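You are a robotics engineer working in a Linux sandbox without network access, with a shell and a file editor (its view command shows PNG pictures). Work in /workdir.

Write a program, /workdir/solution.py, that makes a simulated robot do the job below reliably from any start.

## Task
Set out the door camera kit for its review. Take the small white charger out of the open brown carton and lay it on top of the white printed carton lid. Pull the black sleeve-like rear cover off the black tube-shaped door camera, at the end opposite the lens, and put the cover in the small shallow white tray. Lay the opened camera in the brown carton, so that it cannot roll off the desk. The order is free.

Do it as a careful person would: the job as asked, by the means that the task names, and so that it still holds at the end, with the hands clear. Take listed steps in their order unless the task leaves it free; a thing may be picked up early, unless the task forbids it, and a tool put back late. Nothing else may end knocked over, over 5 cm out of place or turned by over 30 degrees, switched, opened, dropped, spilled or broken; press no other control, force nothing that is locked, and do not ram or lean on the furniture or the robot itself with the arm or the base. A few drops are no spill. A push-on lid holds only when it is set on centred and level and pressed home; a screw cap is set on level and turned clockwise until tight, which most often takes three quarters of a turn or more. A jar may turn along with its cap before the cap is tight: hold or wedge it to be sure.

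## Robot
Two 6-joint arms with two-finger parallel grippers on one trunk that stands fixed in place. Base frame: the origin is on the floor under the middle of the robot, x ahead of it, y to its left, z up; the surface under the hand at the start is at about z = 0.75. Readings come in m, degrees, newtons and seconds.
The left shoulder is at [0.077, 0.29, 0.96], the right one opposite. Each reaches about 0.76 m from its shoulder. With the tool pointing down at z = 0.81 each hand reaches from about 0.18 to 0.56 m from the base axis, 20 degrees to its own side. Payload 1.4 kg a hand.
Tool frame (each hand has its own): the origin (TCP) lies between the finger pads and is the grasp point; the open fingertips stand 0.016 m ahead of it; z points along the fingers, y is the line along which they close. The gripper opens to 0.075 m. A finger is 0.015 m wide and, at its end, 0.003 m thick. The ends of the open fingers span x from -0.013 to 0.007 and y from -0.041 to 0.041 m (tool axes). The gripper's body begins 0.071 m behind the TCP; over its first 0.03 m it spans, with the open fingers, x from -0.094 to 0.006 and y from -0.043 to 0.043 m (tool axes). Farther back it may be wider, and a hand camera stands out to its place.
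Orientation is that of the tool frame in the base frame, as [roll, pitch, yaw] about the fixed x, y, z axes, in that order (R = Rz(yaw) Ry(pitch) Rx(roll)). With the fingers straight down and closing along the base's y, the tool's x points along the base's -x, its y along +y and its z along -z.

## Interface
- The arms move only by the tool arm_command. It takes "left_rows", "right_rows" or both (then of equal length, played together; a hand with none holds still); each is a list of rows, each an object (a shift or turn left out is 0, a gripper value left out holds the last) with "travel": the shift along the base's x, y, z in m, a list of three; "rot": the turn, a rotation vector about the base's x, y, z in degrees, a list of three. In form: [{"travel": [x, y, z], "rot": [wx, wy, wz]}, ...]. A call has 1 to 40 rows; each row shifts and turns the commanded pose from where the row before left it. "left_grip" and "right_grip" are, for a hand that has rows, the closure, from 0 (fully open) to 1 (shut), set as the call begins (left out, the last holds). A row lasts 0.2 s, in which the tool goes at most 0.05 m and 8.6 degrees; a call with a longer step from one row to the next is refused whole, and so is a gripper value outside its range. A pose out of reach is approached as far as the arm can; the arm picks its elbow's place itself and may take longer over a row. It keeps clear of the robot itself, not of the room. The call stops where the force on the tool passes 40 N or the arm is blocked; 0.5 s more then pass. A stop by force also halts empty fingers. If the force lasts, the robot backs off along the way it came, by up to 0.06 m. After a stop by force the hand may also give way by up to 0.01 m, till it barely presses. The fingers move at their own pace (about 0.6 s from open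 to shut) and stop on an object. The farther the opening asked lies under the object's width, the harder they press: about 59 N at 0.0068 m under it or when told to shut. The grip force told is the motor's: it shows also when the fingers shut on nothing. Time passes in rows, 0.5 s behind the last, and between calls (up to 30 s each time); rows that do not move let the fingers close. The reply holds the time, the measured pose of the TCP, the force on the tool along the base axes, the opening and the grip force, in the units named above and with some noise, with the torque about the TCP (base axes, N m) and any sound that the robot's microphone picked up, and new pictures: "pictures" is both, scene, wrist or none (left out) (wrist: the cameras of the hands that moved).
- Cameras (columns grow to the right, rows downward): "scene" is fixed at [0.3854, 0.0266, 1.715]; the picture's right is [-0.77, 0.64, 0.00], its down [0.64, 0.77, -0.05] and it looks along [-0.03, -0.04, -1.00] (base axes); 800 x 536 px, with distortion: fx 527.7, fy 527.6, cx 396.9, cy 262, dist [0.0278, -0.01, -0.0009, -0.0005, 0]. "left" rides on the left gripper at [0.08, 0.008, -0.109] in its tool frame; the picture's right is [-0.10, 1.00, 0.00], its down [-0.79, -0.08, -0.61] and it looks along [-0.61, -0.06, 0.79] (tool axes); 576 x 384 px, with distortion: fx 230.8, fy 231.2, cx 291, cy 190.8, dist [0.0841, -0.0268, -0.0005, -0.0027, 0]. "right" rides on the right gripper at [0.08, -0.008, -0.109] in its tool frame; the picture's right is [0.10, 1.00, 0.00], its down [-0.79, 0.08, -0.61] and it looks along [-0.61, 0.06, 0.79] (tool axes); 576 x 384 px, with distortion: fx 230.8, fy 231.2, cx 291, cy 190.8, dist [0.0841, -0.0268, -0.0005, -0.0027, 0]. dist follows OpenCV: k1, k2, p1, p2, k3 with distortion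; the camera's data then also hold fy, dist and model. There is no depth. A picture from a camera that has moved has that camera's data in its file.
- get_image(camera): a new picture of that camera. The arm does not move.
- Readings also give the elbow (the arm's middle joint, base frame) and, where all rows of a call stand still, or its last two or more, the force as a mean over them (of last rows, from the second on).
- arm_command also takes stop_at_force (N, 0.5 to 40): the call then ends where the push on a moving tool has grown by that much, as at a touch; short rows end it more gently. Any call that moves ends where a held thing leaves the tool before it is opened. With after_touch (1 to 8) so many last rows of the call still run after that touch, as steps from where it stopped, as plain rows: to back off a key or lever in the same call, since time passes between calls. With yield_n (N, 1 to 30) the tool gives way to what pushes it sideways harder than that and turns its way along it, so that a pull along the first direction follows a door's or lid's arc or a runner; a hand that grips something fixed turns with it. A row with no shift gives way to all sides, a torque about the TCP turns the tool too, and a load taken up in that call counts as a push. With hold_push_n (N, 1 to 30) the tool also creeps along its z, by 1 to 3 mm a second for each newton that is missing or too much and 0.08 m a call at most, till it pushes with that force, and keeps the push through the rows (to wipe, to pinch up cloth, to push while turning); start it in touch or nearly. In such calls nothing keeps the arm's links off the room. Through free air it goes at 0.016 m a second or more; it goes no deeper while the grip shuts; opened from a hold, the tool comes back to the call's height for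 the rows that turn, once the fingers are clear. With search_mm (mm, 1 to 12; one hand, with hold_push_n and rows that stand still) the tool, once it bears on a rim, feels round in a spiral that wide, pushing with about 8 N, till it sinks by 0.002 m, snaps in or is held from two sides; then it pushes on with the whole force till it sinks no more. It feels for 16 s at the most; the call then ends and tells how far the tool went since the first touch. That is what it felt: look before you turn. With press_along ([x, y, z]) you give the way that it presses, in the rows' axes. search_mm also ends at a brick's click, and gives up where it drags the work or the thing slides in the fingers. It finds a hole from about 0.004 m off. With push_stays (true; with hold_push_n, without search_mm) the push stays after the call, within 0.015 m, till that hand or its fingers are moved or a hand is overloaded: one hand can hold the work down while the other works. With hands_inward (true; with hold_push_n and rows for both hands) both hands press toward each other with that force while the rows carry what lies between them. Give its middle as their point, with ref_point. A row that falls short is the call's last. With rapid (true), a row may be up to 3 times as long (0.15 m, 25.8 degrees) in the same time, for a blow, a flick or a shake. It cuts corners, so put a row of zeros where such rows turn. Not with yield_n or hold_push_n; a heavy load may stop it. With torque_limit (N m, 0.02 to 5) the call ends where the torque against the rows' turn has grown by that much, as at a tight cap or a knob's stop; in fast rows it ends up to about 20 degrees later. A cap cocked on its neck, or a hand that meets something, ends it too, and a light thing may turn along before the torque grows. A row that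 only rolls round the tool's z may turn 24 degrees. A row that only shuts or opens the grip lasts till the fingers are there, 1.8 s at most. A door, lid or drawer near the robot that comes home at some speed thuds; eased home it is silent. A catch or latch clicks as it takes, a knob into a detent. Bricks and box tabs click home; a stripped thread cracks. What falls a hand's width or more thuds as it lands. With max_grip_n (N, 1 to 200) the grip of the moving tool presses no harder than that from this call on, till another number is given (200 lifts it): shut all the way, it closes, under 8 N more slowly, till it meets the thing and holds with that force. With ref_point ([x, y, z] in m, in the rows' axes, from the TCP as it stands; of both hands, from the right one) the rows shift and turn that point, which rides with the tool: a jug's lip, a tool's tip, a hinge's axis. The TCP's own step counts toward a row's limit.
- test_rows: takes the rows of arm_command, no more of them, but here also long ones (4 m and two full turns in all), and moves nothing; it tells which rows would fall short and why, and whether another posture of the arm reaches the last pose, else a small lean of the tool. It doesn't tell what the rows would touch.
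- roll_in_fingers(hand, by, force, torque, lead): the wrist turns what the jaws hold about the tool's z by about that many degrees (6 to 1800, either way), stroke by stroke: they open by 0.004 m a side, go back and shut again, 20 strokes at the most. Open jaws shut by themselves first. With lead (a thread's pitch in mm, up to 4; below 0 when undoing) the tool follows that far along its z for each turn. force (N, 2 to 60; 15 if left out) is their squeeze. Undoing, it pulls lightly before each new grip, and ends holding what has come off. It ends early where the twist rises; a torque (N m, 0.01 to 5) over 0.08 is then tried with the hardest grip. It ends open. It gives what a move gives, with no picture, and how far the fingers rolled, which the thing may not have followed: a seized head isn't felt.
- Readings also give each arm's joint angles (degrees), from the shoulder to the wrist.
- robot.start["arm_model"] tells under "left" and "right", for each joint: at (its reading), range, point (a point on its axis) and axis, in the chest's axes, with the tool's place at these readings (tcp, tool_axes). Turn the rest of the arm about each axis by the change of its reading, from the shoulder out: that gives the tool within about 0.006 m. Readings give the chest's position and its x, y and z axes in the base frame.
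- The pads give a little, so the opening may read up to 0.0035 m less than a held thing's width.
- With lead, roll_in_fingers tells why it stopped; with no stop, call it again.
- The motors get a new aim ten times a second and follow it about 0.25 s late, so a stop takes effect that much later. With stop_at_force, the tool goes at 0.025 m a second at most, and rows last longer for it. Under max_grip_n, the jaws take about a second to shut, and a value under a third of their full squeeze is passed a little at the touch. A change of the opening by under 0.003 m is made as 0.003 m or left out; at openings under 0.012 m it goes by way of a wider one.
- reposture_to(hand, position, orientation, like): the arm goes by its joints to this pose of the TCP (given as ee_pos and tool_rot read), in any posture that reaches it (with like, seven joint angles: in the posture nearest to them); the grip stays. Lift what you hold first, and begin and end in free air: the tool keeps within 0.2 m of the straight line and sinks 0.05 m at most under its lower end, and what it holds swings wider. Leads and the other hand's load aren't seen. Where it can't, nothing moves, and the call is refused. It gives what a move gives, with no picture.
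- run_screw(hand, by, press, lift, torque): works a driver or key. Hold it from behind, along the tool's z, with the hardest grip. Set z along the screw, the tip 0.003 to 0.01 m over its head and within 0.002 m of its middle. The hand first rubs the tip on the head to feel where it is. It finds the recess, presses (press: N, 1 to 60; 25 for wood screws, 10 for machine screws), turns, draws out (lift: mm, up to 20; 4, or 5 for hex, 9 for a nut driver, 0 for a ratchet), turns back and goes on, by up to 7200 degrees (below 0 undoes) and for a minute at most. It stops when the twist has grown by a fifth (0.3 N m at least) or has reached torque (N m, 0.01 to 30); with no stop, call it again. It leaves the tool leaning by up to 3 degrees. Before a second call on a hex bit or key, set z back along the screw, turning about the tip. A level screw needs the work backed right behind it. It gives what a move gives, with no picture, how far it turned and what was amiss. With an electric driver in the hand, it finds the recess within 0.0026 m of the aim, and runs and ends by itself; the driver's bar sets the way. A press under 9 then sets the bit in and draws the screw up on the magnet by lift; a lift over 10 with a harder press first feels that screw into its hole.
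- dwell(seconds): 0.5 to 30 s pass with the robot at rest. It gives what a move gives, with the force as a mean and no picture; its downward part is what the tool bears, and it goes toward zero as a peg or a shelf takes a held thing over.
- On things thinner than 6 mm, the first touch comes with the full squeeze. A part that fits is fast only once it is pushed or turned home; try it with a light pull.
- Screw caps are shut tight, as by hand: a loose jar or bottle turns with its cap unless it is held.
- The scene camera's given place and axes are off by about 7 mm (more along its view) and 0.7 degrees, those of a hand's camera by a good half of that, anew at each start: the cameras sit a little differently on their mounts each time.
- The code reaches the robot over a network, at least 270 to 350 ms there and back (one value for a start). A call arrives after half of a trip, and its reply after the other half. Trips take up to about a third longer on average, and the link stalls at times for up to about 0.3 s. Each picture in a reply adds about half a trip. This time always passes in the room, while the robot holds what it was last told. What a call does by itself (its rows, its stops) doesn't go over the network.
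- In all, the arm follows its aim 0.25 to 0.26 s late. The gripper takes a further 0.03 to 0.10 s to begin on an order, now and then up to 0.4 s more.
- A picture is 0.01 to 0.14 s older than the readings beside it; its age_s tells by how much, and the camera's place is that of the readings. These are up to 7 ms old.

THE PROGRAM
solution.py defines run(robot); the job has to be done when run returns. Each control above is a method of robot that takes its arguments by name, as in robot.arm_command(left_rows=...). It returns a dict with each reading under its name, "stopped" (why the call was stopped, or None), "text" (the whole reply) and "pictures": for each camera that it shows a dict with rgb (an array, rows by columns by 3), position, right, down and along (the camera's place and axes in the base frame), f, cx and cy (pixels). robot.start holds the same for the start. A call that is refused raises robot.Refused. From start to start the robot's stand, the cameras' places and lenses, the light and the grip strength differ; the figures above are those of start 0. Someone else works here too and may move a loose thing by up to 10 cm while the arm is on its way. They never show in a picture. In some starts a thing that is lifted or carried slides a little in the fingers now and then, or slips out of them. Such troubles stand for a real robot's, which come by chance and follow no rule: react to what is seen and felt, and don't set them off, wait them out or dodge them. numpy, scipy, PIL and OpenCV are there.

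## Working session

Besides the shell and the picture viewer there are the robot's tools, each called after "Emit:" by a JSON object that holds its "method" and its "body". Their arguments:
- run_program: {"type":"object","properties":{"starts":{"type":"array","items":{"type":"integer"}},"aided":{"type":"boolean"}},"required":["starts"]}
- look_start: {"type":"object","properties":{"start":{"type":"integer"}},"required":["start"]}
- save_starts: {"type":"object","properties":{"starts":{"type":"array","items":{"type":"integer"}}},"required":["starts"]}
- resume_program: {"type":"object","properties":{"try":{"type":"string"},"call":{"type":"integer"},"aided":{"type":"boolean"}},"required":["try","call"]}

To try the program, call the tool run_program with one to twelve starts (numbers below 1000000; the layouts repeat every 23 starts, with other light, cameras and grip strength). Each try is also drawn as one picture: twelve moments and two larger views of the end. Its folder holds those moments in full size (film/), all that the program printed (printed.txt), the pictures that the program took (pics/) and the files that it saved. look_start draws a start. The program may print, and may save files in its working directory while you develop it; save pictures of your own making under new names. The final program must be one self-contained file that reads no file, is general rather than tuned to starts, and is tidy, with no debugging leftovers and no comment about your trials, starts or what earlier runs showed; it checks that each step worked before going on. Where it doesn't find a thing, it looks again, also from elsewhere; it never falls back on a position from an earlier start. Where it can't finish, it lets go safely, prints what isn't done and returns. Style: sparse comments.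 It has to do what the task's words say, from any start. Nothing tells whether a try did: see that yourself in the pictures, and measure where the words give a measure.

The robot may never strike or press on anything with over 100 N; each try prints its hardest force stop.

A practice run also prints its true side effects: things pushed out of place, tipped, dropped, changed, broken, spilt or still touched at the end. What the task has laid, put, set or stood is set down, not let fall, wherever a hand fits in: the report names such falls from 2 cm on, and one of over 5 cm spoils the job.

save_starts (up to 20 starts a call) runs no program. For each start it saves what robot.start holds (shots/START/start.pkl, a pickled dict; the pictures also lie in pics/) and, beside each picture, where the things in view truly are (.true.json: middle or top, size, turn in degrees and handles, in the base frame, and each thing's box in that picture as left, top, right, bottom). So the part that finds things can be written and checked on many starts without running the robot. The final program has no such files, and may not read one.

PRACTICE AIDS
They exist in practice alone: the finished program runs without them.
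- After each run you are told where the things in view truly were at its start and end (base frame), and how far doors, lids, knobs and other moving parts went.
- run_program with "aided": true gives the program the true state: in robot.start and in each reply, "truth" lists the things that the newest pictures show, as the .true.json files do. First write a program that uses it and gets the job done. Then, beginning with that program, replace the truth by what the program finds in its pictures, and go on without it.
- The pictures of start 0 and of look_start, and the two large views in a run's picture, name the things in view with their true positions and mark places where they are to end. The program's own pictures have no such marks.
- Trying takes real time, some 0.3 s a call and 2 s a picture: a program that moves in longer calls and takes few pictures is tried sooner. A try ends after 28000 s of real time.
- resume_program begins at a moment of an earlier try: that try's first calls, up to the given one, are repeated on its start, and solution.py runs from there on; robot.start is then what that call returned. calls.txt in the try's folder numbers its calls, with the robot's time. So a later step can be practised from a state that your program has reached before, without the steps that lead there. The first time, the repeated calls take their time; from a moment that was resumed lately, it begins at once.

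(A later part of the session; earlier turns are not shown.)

Emit:
{"method": "run_program", "body": {"starts": [101,2345,40417,77777,314159,500009,650123,999331], "aided": true}}

```text
start 101: the program ran to its end; ended at 186 s after 73 calls; force stops 0; side effects: none; picture: runs/009_start101/film.png
truly, at the start (base frame, m): usb charger middle [0.575, 0.217, 0.779], turned -135.0 degrees; carton lid middle [0.325, 0.0, 0.761], turned -135.0 degrees; door camera middle [0.503, 0.088, 0.767], turned 131.0 degrees; camera carton middle [0.586, 0.206, 0.775], turned -135.0 degrees; camera antenna middle [0.477, 0.08, 0.757], turned to 0.9 degrees (shut 0.0, open 90.0); focus ring middle [0.48, 0.066, 0.765], turned to 60.0 degrees (shut 0.0, open 120.0); fisheye lens middle [0.472, 0.059, 0.765], turned -19.0 degrees; rear cover middle [0.521, 0.105, 0.769], turned 131.0 degrees; power bank middle [0.329, -0.408, 0.761], turned -65.0 degrees; parts tray middle [0.622, -0.028, 0.755], turned -135.0 degrees
truly, at the end (base frame, m): usb charger middle [0.314, -0.009, 0.783], turned 155.0 degrees; carton lid middle [0.324, -0.008, 0.761], turned -134.0 degrees; door camera middle [0.597, 0.208, 0.769], turned 128.0 degrees; camera carton middle [0.585, 0.207, 0.775], turned -135.0 degrees; mains switch middle [0.336, -0.625, 0.795], turned to -11.0 degrees (shut -11.0, open 11.0); power bank button middle [0.312, -0.431, 0.773], slid to -0.0 (shut 0.0, open 0.002); power bank middle [0.329, -0.408, 0.761], turned -65.0 degrees; pen middle [0.177, -0.658, 0.755], turned -115.0 degrees; stubby screwdriver middle [0.226, -0.75, 0.766], turned -25.0 degrees; usb stick middle [0.318, -0.813, 0.754], turned -105.0 degrees; back leaf middle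 [0.604, -0.484, 0.81], turned to 28.0 degrees (shut 0.0, open 28.0); caution sign middle [0.604, -0.454, 0.81], turned 179.0 degrees
truly, parts that move: camera antenna turns from 0 (shut) to 90 (open) degrees: 0.9 at the start, 0.6 to 1.1 on the way, 0.9 at the end; focus ring turns from 0 (shut) to 120 (open) degrees: 60 at the start, 60 to 60.1 on the way, 60 at the end; mains switch turns from -11 (shut) to 11 (open) degrees: -11 at the start, -11 to -11 on the way, -11 at the end; back leaf turns from 0 (shut) to 28 (open) degrees: 28 at the start, 28 to 28 on the way, 28 at the end; left mouse button turns from 0 (shut) to 2 (open) degrees: -0 at the start, -0 to -0 on the way, -0 at the end; right mouse button turns from 0 (shut) to 2 (open) degrees: -0 at the start, -0 to -0 on the way, -0 at the end; down arrow key slides from 0 (shut) to 2 (open) mm: -0 at the start, -0 to -0 on the way, -0 at the end; right arrow key slides from 0 (shut) to 2 (open) mm: -0 at the start, -0 to -0 on the way, -0 at the end
calls 74 cpu 19

start 2345: the program ran to its end; ended at 306 s after 107 calls; force stops 0; side effects: none; picture: runs/009_start2345/film.png
truly, at the start (base frame, m): usb charger middle [0.575, 0.217, 0.779], turned -135.0 degrees; carton lid middle [0.325, 0.0, 0.761], turned -135.0 degrees; door camera middle [0.503, 0.088, 0.767], turned 131.0 degrees; camera carton middle [0.586, 0.206, 0.775], turned -135.0 degrees; fisheye lens middle [0.472, 0.059, 0.765], turned -19.0 degrees; focus ring middle [0.48, 0.066, 0.765], turned to 60.0 degrees (shut 0.0, open 120.0); camera antenna middle [0.477, 0.08, 0.757], turned to 0.9 degrees (shut 0.0, open 90.0); rear cover middle [0.521, 0.105, 0.769], turned 131.0 degrees; power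 bank middle [0.329, -0.408, 0.761], turned -65.0 degrees; power bank button middle [0.312, -0.431, 0.773], slid to -0.0 (shut 0.0, open 0.002); parts tray middle [0.622, -0.028, 0.755], turned -135.0 degrees
truly, at the end (base frame, m): usb charger middle [0.313, -0.005, 0.783], turned 157.0 degrees; carton lid middle [0.306, 0.009, 0.761], turned -127.0 degrees; door camera middle [0.596, 0.211, 0.769], turned -50.0 degrees; camera carton middle [0.586, 0.206, 0.775], turned -135.0 degrees; power bank button middle [0.312, -0.431, 0.773], slid to -0.0 (shut 0.0, open 0.002); mains switch middle [0.336, -0.625, 0.795], turned to -11.0 degrees (shut -11.0, open 11.0); power bank middle [0.329, -0.408, 0.761], turned -65.0 degrees; pen middle [0.177, -0.658, 0.755], turned -115.0 degrees; stubby screwdriver middle [0.226, -0.75, 0.766], turned -25.0 degrees; usb stick middle [0.318, -0.813, 0.754], turned -105.0 degrees; back leaf middle [0.604, -0.484, 0.81], turned to 28.0 degrees (shut 0.0, open 28.0); caution sign middle [0.604, -0.454, 0.81], turned 179.0 degrees
truly, parts that move: focus ring turns from 0 (shut) to 120 (open) degrees: 60 at the start, 59.2 to 60 on the way, 59.2 at the end; camera antenna turns from 0 (shut) to 90 (open) degrees: 0.9 at the start, 0.9 to 13.2 on the way, 5.2 at the end; power bank button slides from 0 (shut) to 2 (open) mm: -0 at the start, -0 to -0 on the way, -0 at the end; back leaf turns from 0 (shut) to 28 (open) degrees: 28 at the start, 28 to 28 on the way, 28 at the end; left mouse button turns from 0 (shut) to 2 (open) degrees: -0 at the start, -0 to -0 on the way, -0 at the end; scroll wheel turns from 0 (shut) to 360 (open) degrees: -0 at the start, -0 to -0 on the way, -0 at the end; right mouse button turns from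 0 (shut) to 2 (open) degrees: -0 at the start, -0 to -0 on the way, -0 at the end; mains switch turns from -11 (shut) to 11 (open) degrees: -11 at the start, -11 to -11 on the way, -11 at the end
[38] Looking again: the camera slipped out.
[50] Looking again: the fingers did not get round the camera.
[58] Looking again: the fingers did not get round the camera.
calls 108 cpu 69

start 40417: the program ran to its end; ended at 175 s after 72 calls; force stops 0; side effects: none; picture: runs/009_start40417/film.png
truly, at the start (base frame, m): usb charger middle [0.539, 0.182, 0.779], turned -135.0 degrees; carton lid middle [0.29, -0.035, 0.761], turned -135.0 degrees; door camera middle [0.467, 0.052, 0.767], turned 131.0 degrees; camera carton middle [0.551, 0.171, 0.775], turned -135.0 degrees; fisheye lens middle [0.437, 0.023, 0.765], turned -19.0 degrees; focus ring middle [0.444, 0.03, 0.765], turned to 60.0 degrees (shut 0.0, open 120.0); camera antenna middle [0.441, 0.045, 0.757], turned to 0.9 degrees (shut 0.0, open 90.0); rear cover middle [0.485, 0.069, 0.769], turned 131.0 degrees; parts tray middle [0.587, -0.064, 0.755], turned -135.0 degrees; power bank middle [0.294, -0.443, 0.761], turned -65.0 degrees
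truly, at the end (base frame, m): usb charger middle [0.289, -0.033, 0.783], turned 134.0 degrees; carton lid middle [0.29, -0.035, 0.761], turned -135.0 degrees; door camera middle [0.568, 0.172, 0.769], turned 133.0 degrees; camera carton middle [0.549, 0.172, 0.775], turned -135.0 degrees; power bank button middle [0.277, -0.466, 0.773], slid to -0.0 (shut 0.0, open 0.002); power bank middle [0.294, -0.443, 0.761], turned -65.0 degrees; mains switch middle [0.301, -0.66, 0.795], turned to -11.0 degrees (shut -11.0, open 11.0); pen middle [0.142, -0.693, 0.755], turned -115.0 degrees; stubby screwdriver middle [0.191, -0.785, 0.766], turned -25.0 degrees; caution sign middle [0.569, -0.489, 0.81], turned 179.0 degrees; back leaf middle [0.568, -0.519, 0.81], turned to 28.0 degrees (shut 0.0, open 28.0); usb stick middle [0.283, -0.848, 0.754], turned -105.0 degrees
truly, parts that move: focus ring turns from 0 (shut) to 120 (open) degrees: 60 at the start, 58.1 to 60 on the way, 58.1 at the end; camera antenna turns from 0 (shut) to 90 (open) degrees: 0.9 at the start, 0.2 to 0.9 on the way, 0.9 at the end; back leaf turns from 0 (shut) to 28 (open) degrees: 28 at the start, 28 to 28 on the way, 28 at the end; power bank button slides from 0 (shut) to 2 (open) mm: -0 at the start, -0 to -0 on the way, -0 at the end; left mouse button turns from 0 (shut) to 2 (open) degrees: -0 at the start, -0 to -0 on the way, -0 at the end; right mouse button turns from 0 (shut) to 2 (open) degrees: -0 at the start, -0 to -0 on the way, -0 at the end; down arrow key slides from 0 (shut) to 2 (open) mm: -0 at the start, -0 to -0 on the way, -0 at the end; mains switch turns from -11 (shut) to 11 (open) degrees: -11 at the start, -11 to -11 on the way, -11 at the end
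calls 73 cpu 19

start 77777: the program ran to its end; ended at 177 s after 74 calls; force stops 0; side effects: none; picture: runs/009_start77777/film.png
truly, at the start (base frame, m): usb charger middle [0.539, 0.182, 0.779], turned -135.0 degrees; carton lid middle [0.29, -0.035, 0.761], turned -135.0 degrees; door camera middle [0.467, 0.052, 0.767], turned 131.0 degrees; camera carton middle [0.551, 0.171, 0.775], turned -135.0 degrees; rear cover middle [0.485, 0.069, 0.769], turned 131.0 degrees; camera antenna middle [0.441, 0.045, 0.757], turned to 0.9 degrees (shut 0.0, open 90.0); focus ring middle [0.444, 0.03, 0.765], turned to 60.0 degrees (shut 0.0, open 120.0); fisheye lens middle [0.437, 0.023, 0.765], turned -19.0 degrees; parts tray middle [0.587, -0.064, 0.755], turned -135.0 degrees
truly, at the end (base frame, m): usb charger middle [0.284, -0.029, 0.783], turned 135.0 degrees; carton lid middle [0.29, -0.036, 0.761], turned -135.0 degrees; door camera middle [0.573, 0.165, 0.769], turned 131.0 degrees; camera carton middle [0.55, 0.171, 0.775], turned -135.0 degrees; power bank button middle [0.277, -0.467, 0.773], slid to -0.0 (shut 0.0, open 0.002); power bank middle [0.294, -0.443, 0.761], turned -65.0 degrees; mains switch middle [0.301, -0.66, 0.795], turned to -11.0 degrees (shut -11.0, open 11.0); pen middle [0.141, -0.693, 0.755], turned -115.0 degrees; stubby screwdriver middle [0.191, -0.785, 0.766], turned -25.0 degrees; back leaf middle [0.568, -0.519, 0.81], turned to 28.0 degrees (shut 0.0, open 28.0); caution sign middle [0.569, -0.489, 0.81], turned 179.0 degrees; usb stick middle [0.283, -0.849, 0.754], turned -105.0 degrees
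truly, parts that move: camera antenna turns from 0 (shut) to 90 (open) degrees: 0.9 at the start, 0.3 to 1.5 on the way, 0.9 at the end; focus ring turns from 0 (shut) to 120 (open) degrees: 60 at the start, 59.9 to 60 on the way, 59.9 at the end; mains switch turns from -11 (shut) to 11 (open) degrees: -11 at the start, -11 to -11 on the way, -11 at the end; back leaf turns from 0 (shut) to 28 (open) degrees: 28 at the start, 28 to 28 on the way, 28 at the end; power bank button slides from 0 (shut) to 2 (open) mm: -0 at the start, -0 to -0 on the way, -0 at the end; left mouse button turns from 0 (shut) to 2 (open) degrees: -0 at the start, -0 to -0 on the way, -0 at the end; scroll wheel turns from 0 (shut) to 360 (open) degrees: -0 at the start, -0 to -0 on the way, -0 at the end; right mouse button turns from 0 (shut) to 2 (open) degrees: -0 at the start, -0 to -0 on the way, -0 at the end
calls 75 cpu 18

start 314159: the program ran to its end; ended at 208 s after 73 calls; force stops 0; side effects: none; picture: runs/009_start314159/film.png
truly, at the start (base frame, m): usb charger middle [0.575, 0.217, 0.779], turned -135.0 degrees; carton lid middle [0.325, 0.0, 0.761], turned -135.0 degrees; door camera middle [0.503, 0.088, 0.767], turned 131.0 degrees; camera carton middle [0.586, 0.206, 0.775], turned -135.0 degrees; fisheye lens middle [0.472, 0.059, 0.765], turned -19.0 degrees; focus ring middle [0.479, 0.066, 0.765], turned to 60.0 degrees (shut 0.0, open 120.0); camera antenna middle [0.477, 0.08, 0.757], turned to 0.9 degrees (shut 0.0, open 90.0); rear cover middle [0.52, 0.105, 0.769], turned 131.0 degrees; parts tray middle [0.622, -0.028, 0.755], turned -135.0 degrees; power bank middle [0.329, -0.408, 0.761], turned -65.0 degrees
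truly, at the end (base frame, m): usb charger middle [0.322, 0.008, 0.783], turned 150.0 degrees; carton lid middle [0.323, 0.0, 0.761], turned -135.0 degrees; door camera middle [0.593, 0.218, 0.769], turned 131.0 degrees; camera carton middle [0.584, 0.208, 0.775], turned -135.0 degrees; power bank button middle [0.312, -0.431, 0.773], slid to -0.0 (shut 0.0, open 0.002); mains switch middle [0.337, -0.625, 0.795], turned to -11.0 degrees (shut -11.0, open 11.0); power bank middle [0.329, -0.408, 0.761], turned -65.0 degrees; pen middle [0.177, -0.658, 0.755], turned -115.0 degrees; stubby screwdriver middle [0.226, -0.749, 0.766], turned -25.0 degrees; usb stick middle [0.318, -0.813, 0.754], turned -105.0 degrees; back leaf middle [0.604, -0.484, 0.81], turned to 28.0 degrees (shut 0.0, open 28.0); caution sign middle [0.604, -0.454, 0.81], turned 179.0 degrees
truly, parts that move: focus ring turns from 0 (shut) to 120 (open) degrees: 60 at the start, 59.6 to 60 on the way, 59.6 at the end; camera antenna turns from 0 (shut) to 90 (open) degrees: 0.9 at the start, 0.7 to 0.9 on the way, 0.9 at the end; back leaf turns from 0 (shut) to 28 (open) degrees: 28 at the start, 28 to 28 on the way, 28 at the end; left mouse button turns from 0 (shut) to 2 (open) degrees: -0 at the start, -0 to -0 on the way, -0 at the end; scroll wheel turns from 0 (shut) to 360 (open) degrees: -0 at the start, -0 to -0 on the way, -0 at the end; right mouse button turns from 0 (shut) to 2 (open) degrees: -0 at the start, -0 to -0 on the way, -0 at the end; down arrow key slides from 0 (shut) to 2 (open) mm: -0 at the start, -0 to -0 on the way, -0 at the end; left arrow key slides from 0 (shut) to 2 (open) mm: -0 at the start, -0 to -0 on the way, -0 at the end
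calls 74 cpu 50

start 500009: the program ran to its end; ended at 216 s after 75 calls; force stops 0; side effects: none; picture: runs/009_start500009/film.png
truly, at the start (base frame, m): usb charger middle [0.539, 0.182, 0.779], turned -135.0 degrees; carton lid middle [0.29, -0.035, 0.761], turned -135.0 degrees; door camera middle [0.467, 0.052, 0.767], turned 131.0 degrees; camera carton middle [0.551, 0.171, 0.775], turned -135.0 degrees; fisheye lens middle [0.437, 0.023, 0.765], turned -19.0 degrees; focus ring middle [0.444, 0.03, 0.765], turned to 60.0 degrees (shut 0.0, open 120.0); camera antenna middle [0.441, 0.045, 0.757], turned to 0.9 degrees (shut 0.0, open 90.0); rear cover middle [0.485, 0.069, 0.769], turned 131.0 degrees; parts tray middle [0.587, -0.064, 0.755], turned -135.0 degrees; power bank middle [0.294, -0.443, 0.761], turned -65.0 degrees
truly, at the end (base frame, m): usb charger middle [0.285, -0.033, 0.783], turned 136.0 degrees; carton lid middle [0.29, -0.035, 0.761], turned -135.0 degrees; door camera middle [0.575, 0.167, 0.769], turned 132.0 degrees; camera carton middle [0.55, 0.171, 0.775], turned -135.0 degrees; power bank button middle [0.277, -0.467, 0.773], slid to -0.0 (shut 0.0, open 0.002); power bank middle [0.294, -0.443, 0.761], turned -65.0 degrees; mains switch middle [0.301, -0.66, 0.795], turned to -11.0 degrees (shut -11.0, open 11.0); pen middle [0.141, -0.693, 0.755], turned -115.0 degrees; stubby screwdriver middle [0.191, -0.785, 0.766], turned -25.0 degrees; caution sign middle [0.569, -0.489, 0.81], turned 179.0 degrees; back leaf middle [0.568, -0.519, 0.81], turned to 28.0 degrees (shut 0.0, open 28.0); usb stick middle [0.283, -0.849, 0.754], turned -105.0 degrees
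truly, parts that move: focus ring turns from 0 (shut) to 120 (open) degrees: 60 at the start, 59.2 to 60 on the way, 59.2 at the end; camera antenna turns from 0 (shut) to 90 (open) degrees: 0.9 at the start, 0.6 to 0.9 on the way, 0.9 at the end; back leaf turns from 0 (shut) to 28 (open) degrees: 28 at the start, 28 to 28 on the way, 28 at the end; power bank button slides from 0 (shut) to 2 (open) mm: -0 at the start, -0 to -0 on the way, -0 at the end; left mouse button turns from 0 (shut) to 2 (open) degrees: -0 at the start, -0 to -0 on the way, -0 at the end; scroll wheel turns from 0 (shut) to 360 (open) degrees: -0 at the start, -0 to -0 on the way, -0 at the end; right mouse button turns from 0 (shut) to 2 (open) degrees: -0 at the start, -0 to -0 on the way, -0 at the end; down arrow key slides from 0 (shut) to 2 (open) mm: -0 at the start, -0 to -0 on the way, -0 at the end
calls 76 cpu 55

start 650123: the program ran to its end; ended at 188 s after 73 calls; force stops 0; side effects: none; picture: runs/009_start650123/film.png
truly, at the start (base frame, m): usb charger middle [0.575, 0.217, 0.779], turned -135.0 degrees; carton lid middle [0.325, 0.0, 0.761], turned -135.0 degrees; door camera middle [0.503, 0.088, 0.767], turned 131.0 degrees; camera carton middle [0.586, 0.206, 0.775], turned -135.0 degrees; fisheye lens middle [0.472, 0.059, 0.765], turned -19.0 degrees; focus ring middle [0.479, 0.066, 0.765], turned to 60.0 degrees (shut 0.0, open 120.0); camera antenna middle [0.477, 0.08, 0.757], turned to 0.9 degrees (shut 0.0, open 90.0); rear cover middle [0.52, 0.105, 0.769], turned 131.0 degrees; parts tray middle [0.622, -0.028, 0.755], turned -135.0 degrees; power bank middle [0.329, -0.408, 0.761], turned -65.0 degrees
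truly, at the end (base frame, m): usb charger middle [0.314, 0.0, 0.783], turned 145.0 degrees; carton lid middle [0.325, -0.001, 0.761], turned -135.0 degrees; door camera middle [0.582, 0.207, 0.769], turned 128.0 degrees; camera carton middle [0.584, 0.207, 0.775], turned -135.0 degrees; power bank button middle [0.312, -0.431, 0.773], slid to -0.0 (shut 0.0, open 0.002); mains switch middle [0.337, -0.625, 0.795], turned to -11.0 degrees (shut -11.0, open 11.0); power bank middle [0.329, -0.408, 0.761], turned -65.0 degrees; pen middle [0.177, -0.658, 0.755], turned -115.0 degrees; stubby screwdriver middle [0.226, -0.749, 0.766], turned -25.0 degrees; usb stick middle [0.318, -0.813, 0.754], turned -105.0 degrees; back leaf middle [0.604, -0.484, 0.81], turned to 28.0 degrees (shut 0.0, open 28.0); caution sign middle [0.604, -0.454, 0.81], turned 179.0 degrees
truly, parts that move: focus ring turns from 0 (shut) to 120 (open) degrees: 60 at the start, 59.8 to 60 on the way, 59.8 at the end; camera antenna turns from 0 (shut) to 90 (open) degrees: 0.9 at the start, 0.6 to 1 on the way, 0.9 at the end; power bank button slides from 0 (shut) to 2 (open) mm: -0 at the start, -0 to -0 on the way, -0 at the end; back leaf turns from 0 (shut) to 28 (open) degrees: 28 at the start, 28 to 28 on the way, 28 at the end; left mouse button turns from 0 (shut) to 2 (open) degrees: -0 at the start, -0 to -0 on the way, -0 at the end; scroll wheel turns from 0 (shut) to 360 (open) degrees: -0 at the start, -0 to -0 on the way, -0 at the end; right mouse button turns from 0 (shut) to 2 (open) degrees: -0 at the start, -0 to -0 on the way, -0 at the end; down arrow key slides from 0 (shut) to 2 (open) mm: -0 at the start, -0 to -0 on the way, -0 at the end
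calls 74 cpu 27

start 999331: the program ran to its end; ended at 226 s after 91 calls; force stops 0; side effects: none; picture: runs/009_start999331/film.png
truly, at the start (base frame, m): usb charger middle [0.539, 0.182, 0.779], turned -135.0 degrees; carton lid middle [0.29, -0.035, 0.761], turned -135.0 degrees; door camera middle [0.467, 0.052, 0.767], turned 131.0 degrees; camera carton middle [0.551, 0.171, 0.775], turned -135.0 degrees; fisheye lens middle [0.437, 0.023, 0.765], turned -19.0 degrees; focus ring middle [0.444, 0.03, 0.765], turned to 60.0 degrees (shut 0.0, open 120.0); rear cover middle [0.485, 0.069, 0.769], turned 131.0 degrees; camera antenna middle [0.441, 0.045, 0.757], turned to 0.9 degrees (shut 0.0, open 90.0); parts tray middle [0.587, -0.064, 0.755], turned -135.0 degrees; power bank middle [0.294, -0.443, 0.761], turned -65.0 degrees; power bank button middle [0.277, -0.466, 0.773], slid to -0.0 (shut 0.0, open 0.002)
truly, at the end (base frame, m): usb charger middle [0.289, -0.034, 0.783], turned 142.0 degrees; carton lid middle [0.29, -0.037, 0.761], turned -135.0 degrees; door camera middle [0.561, 0.184, 0.769], turned 135.0 degrees; camera carton middle [0.549, 0.171, 0.775], turned -135.0 degrees; power bank button middle [0.277, -0.466, 0.773], slid to -0.0 (shut 0.0, open 0.002); power bank middle [0.294, -0.443, 0.761], turned -65.0 degrees; mains switch middle [0.301, -0.66, 0.795], turned to -11.0 degrees (shut -11.0, open 11.0); pen middle [0.142, -0.693, 0.755], turned -115.0 degrees; stubby screwdriver middle [0.191, -0.785, 0.766], turned -25.0 degrees; back leaf middle [0.568, -0.519, 0.81], turned to 28.0 degrees (shut 0.0, open 28.0); caution sign middle [0.569, -0.489, 0.81], turned 179.0 degrees; usb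 stick middle [0.283, -0.848, 0.754], turned -105.0 degrees
truly, parts that move: focus ring turns from 0 (shut) to 120 (open) degrees: 60 at the start, 60 to 60.1 on the way, 60.1 at the end; camera antenna turns from 0 (shut) to 90 (open) degrees: 0.9 at the start, 0.3 to 1.1 on the way, 0.9 at the end; power bank button slides from 0 (shut) to 2 (open) mm: -0 at the start, -0 to -0 on the way, -0 at the end; back leaf turns from 0 (shut) to 28 (open) degrees: 28 at the start, 28 to 28 on the way, 28 at the end; left mouse button turns from 0 (shut) to 2 (open) degrees: -0 at the start, -0 to -0 on the way, -0 at the end; scroll wheel turns from 0 (shut) to 360 (open) degrees: -0 at the start, -0 to -0 on the way, -0 at the end; right mouse button turns from 0 (shut) to 2 (open) degrees: -0 at the start, -0 to -0 on the way, -0 at the end; down arrow key slides from 0 (shut) to 2 (open) mm: -0 at the start, -0 to -0 on the way, -0 at the end
[37] Looking again: the camera slipped out.
[55] Looking again: the cover is not in sight.
calls 92 cpu 24
```

```bash
cd /workdir; ls; ls runs | tail -20; wc -l src/*.py; cat build.sh; cat src/a_head.py
```

```text
build.sh
dev
pics
runs
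shots
solution.py
src
start0
v
006_start6
006_start7
007_start0
007_start1
008_start1
008_start11
008_start13
008_start2
008_start3
008_start7
008_start8
008_start9
009_start101
009_start2345
009_start314159
009_start40417
009_start500009
009_start650123
009_start77777
009_start999331
  153 src/a_head.py
  386 src/b_vision.py
  354 src/c_motion.py
  239 src/d_job.py
 1132 total
#!/bin/bash
cd /workdir
cat src/a_head.py src/b_vision.py src/c_motion.py src/d_job.py > dev/clean.py
if [ "$1" = final ]; then cp dev/clean.py solution.py; else cat dev/clean.py dev/spy.py > solution.py; fi
python3 -m py_compile solution.py && wc -l solution.py; rm -rf __pycache__
"""Sets out the door camera kit: charger on the lid, rear cover in the tray, camera in the carton."""
import contextlib
import itertools
import math

import cv2
import numpy as np
from scipy.spatial.transform import Rotation

DESK = 0.75
UP = np.array([0.0, 0.0, 1.0])
HANDS = ("left", "right")
SIDE = {"left": 1, "right": -1}
OTHER = {"left": "right", "right": "left"}


class Retry(Exception):
    """A step did not work; the desk has to be looked over again."""


# ---------------------------------------------------------------- geometry

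def turn(heading=0.0, roll=0.0, dip=0.0):
    """Frame whose x points along a heading and dips below level; roll is about the heading."""
    h, r, d = math.radians(heading), math.radians(roll), math.radians(dip)
    ch, sh, cr, sr, cd, sd = math.cos(h), math.sin(h), math.cos(r), math.sin(r), math.cos(d), math.sin(d)
    return (np.array([[ch, -sh * cr, sh * sr], [sh, ch * cr, -ch * sr], [0, sr, cr]])
            @ np.array([[cd, 0, sd], [0, 1, 0], [-sd, 0, cd]]))


def tool(heading, tilt=0.0, roll=0.0):
    """Fingers down, then tilted toward a heading and rolled about it; they close across it."""
    return turn(heading, roll, -tilt) * [-1, 1, -1]


def spin(vector):
    return Rotation.from_rotvec(vector).as_matrix()


def angle_between(a, b):
    return Rotation.from_matrix(a @ b.T).as_rotvec(degrees=True)


def heading_of(v):
    return math.degrees(math.atan2(v[1], v[0]))


def facing(pose):
    """The heading of a pose of the tool."""
    return heading_of(pose.R[:, 1]) - 90


def wrap(angle):
    return (angle + 180) % 360 - 180


def norm(v):
    return float(np.linalg.norm(v))


class Pose:
    def __init__(self, p, R=np.eye(3)):
        self.p, self.R = np.array(p, float), R

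    def __call__(self, points):
        return np.asarray(points) @ self.R.T + self.p

    def __mul__(self, other):
        return Pose(self(other.p), self.R @ other.R)

    def __add__(self, shift):
        return Pose(self.p + shift, self.R)

    def __sub__(self, shift):
        return Pose(self.p - shift, self.R)

    @property
    def inv(self):
        return Pose(-self.p @ self.R, self.R.T)

    @property
    def heading(self):
        return heading_of(self.R[:, 0])


# ---------------------------------------------------------------- the kit

def block(x0, x1, width, z0, z1):
    return np.array(list(itertools.product((x0, x1), (-width / 2, width / 2), (z0, z1))))


def lathe(*profile):
    a = np.linspace(0, 2 * np.pi, 24, endpoint=False)
    return np.vstack([np.c_[np.full(24, x), r * np.cos(a), r * np.sin(a)] for x, r in profile])


def rounded(x, width, thickness, radius):
    a = np.radians(np.add.outer([0, 90, 180, 270], [1, 30, 60, 89]).ravel())
    y = np.sign(np.cos(a)) * (width / 2 - radius) + radius * np.cos(a)
    z = np.sign(np.sin(a)) * (thickness / 2 - radius) + radius * np.sin(a)
    return np.c_[np.full(16, x), y, z]


# Boxes have their origin in the middle of the foot. The camera's x runs from the lens to the
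# rear, the cover's from the open end to the shut one, the charger's from the socket to the pins.
BOXES = {"carton": (0.130, 0.085, 0.050), "lid": (0.136, 0.091, 0.022), "tray": (0.085, 0.060, 0.010)}
FRONT = [lathe((-0.049, 0.006), (-0.0455, 0.015), (-0.0415, 0.015)), lathe((-0.0415, 0.010), (-0.029, 0.010)),
         lathe((-0.029, 0.0115), (0.001, 0.0118)), lathe((0.001, 0.0175), (0.006, 0.0175))]
LENS = lathe((-0.0462, 0.0122))
ANTENNA_TIP = (-0.063, 0, 0)
SHAPES = {
    **{name: [block(-x / 2, x / 2, y, 0, z)] for name, (x, y, z) in BOXES.items()},
    "camera": FRONT + [lathe((0.006, 0.0155), (0.042, 0.0155))],
    "opened camera": FRONT + [lathe((0.006, 0.012), (0.0295, 0.012))],
    "cover": [lathe((-0.018, 0.0155), (0.018, 0.0155))],
    "charger": [np.vstack([rounded(x, 0.038, 0.022, 0.005) for x in (-0.032, -0.004)]),
                np.vstack([rounded(x, 0.034, 0.014, 0.0065) for x in (-0.004, 0.0135)])],
}
POINTS = {name: np.vstack(parts) for name, parts in SHAPES.items()}
POINTS["charger"] = np.vstack([POINTS["charger"], block(0.0135, 0.032, 0.022, -0.002, 0.002)])
for _name in ("camera", "opened camera"):
    POINTS[_name] = np.vstack([POINTS[_name], ANTENNA_TIP])
COVER_AT = 0.024
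LEAN = 59
GOALS = {"charger": "lid", "cover": "tray", "opened camera": "carton"}
FLOORS = {"lid": 0.022, "tray": 0.0015, "carton": 0.002}

# Sections of a finger in the tool frame: z, its least and greatest x, its thickness.
FINGER = [(0.016, -0.003, 0.007, 0.0025), (0.004, -0.015, 0.007, 0.005), (-0.012, -0.025, 0.007, 0.0075),
          (-0.035, -0.044, 0.007, 0.016), (-0.06, -0.09, 0.007, 0.024)]


def fingers(opening, sections=None):
    return [np.array([(x, side * (opening / 2 + y), z) for z, *xs, thick in FINGER[:sections] for x in xs for y in (0, thick)])
            for side in (-1, 1)]


def resting(name, xy, R, floor=DESK):
    """The pose in which a thing, turned by R, touches a level floor."""
    return Pose([xy[0], xy[1], floor - (POINTS[name] @ R[2]).min()], R)


def within(point, name, pose, margin=0.0):
    x, y, _ = pose.inv(point)
    return abs(x) < BOXES[name][0] / 2 - margin and abs(y) < BOXES[name][1] / 2 - margin


def box_under(point, world):
    return next((box for box in BOXES if box in world and within(point, box, world[box], -0.004)), None)


def floor_of(box, world):
    return DESK if box is None else world[box].p[2] + FLOORS[box]
```

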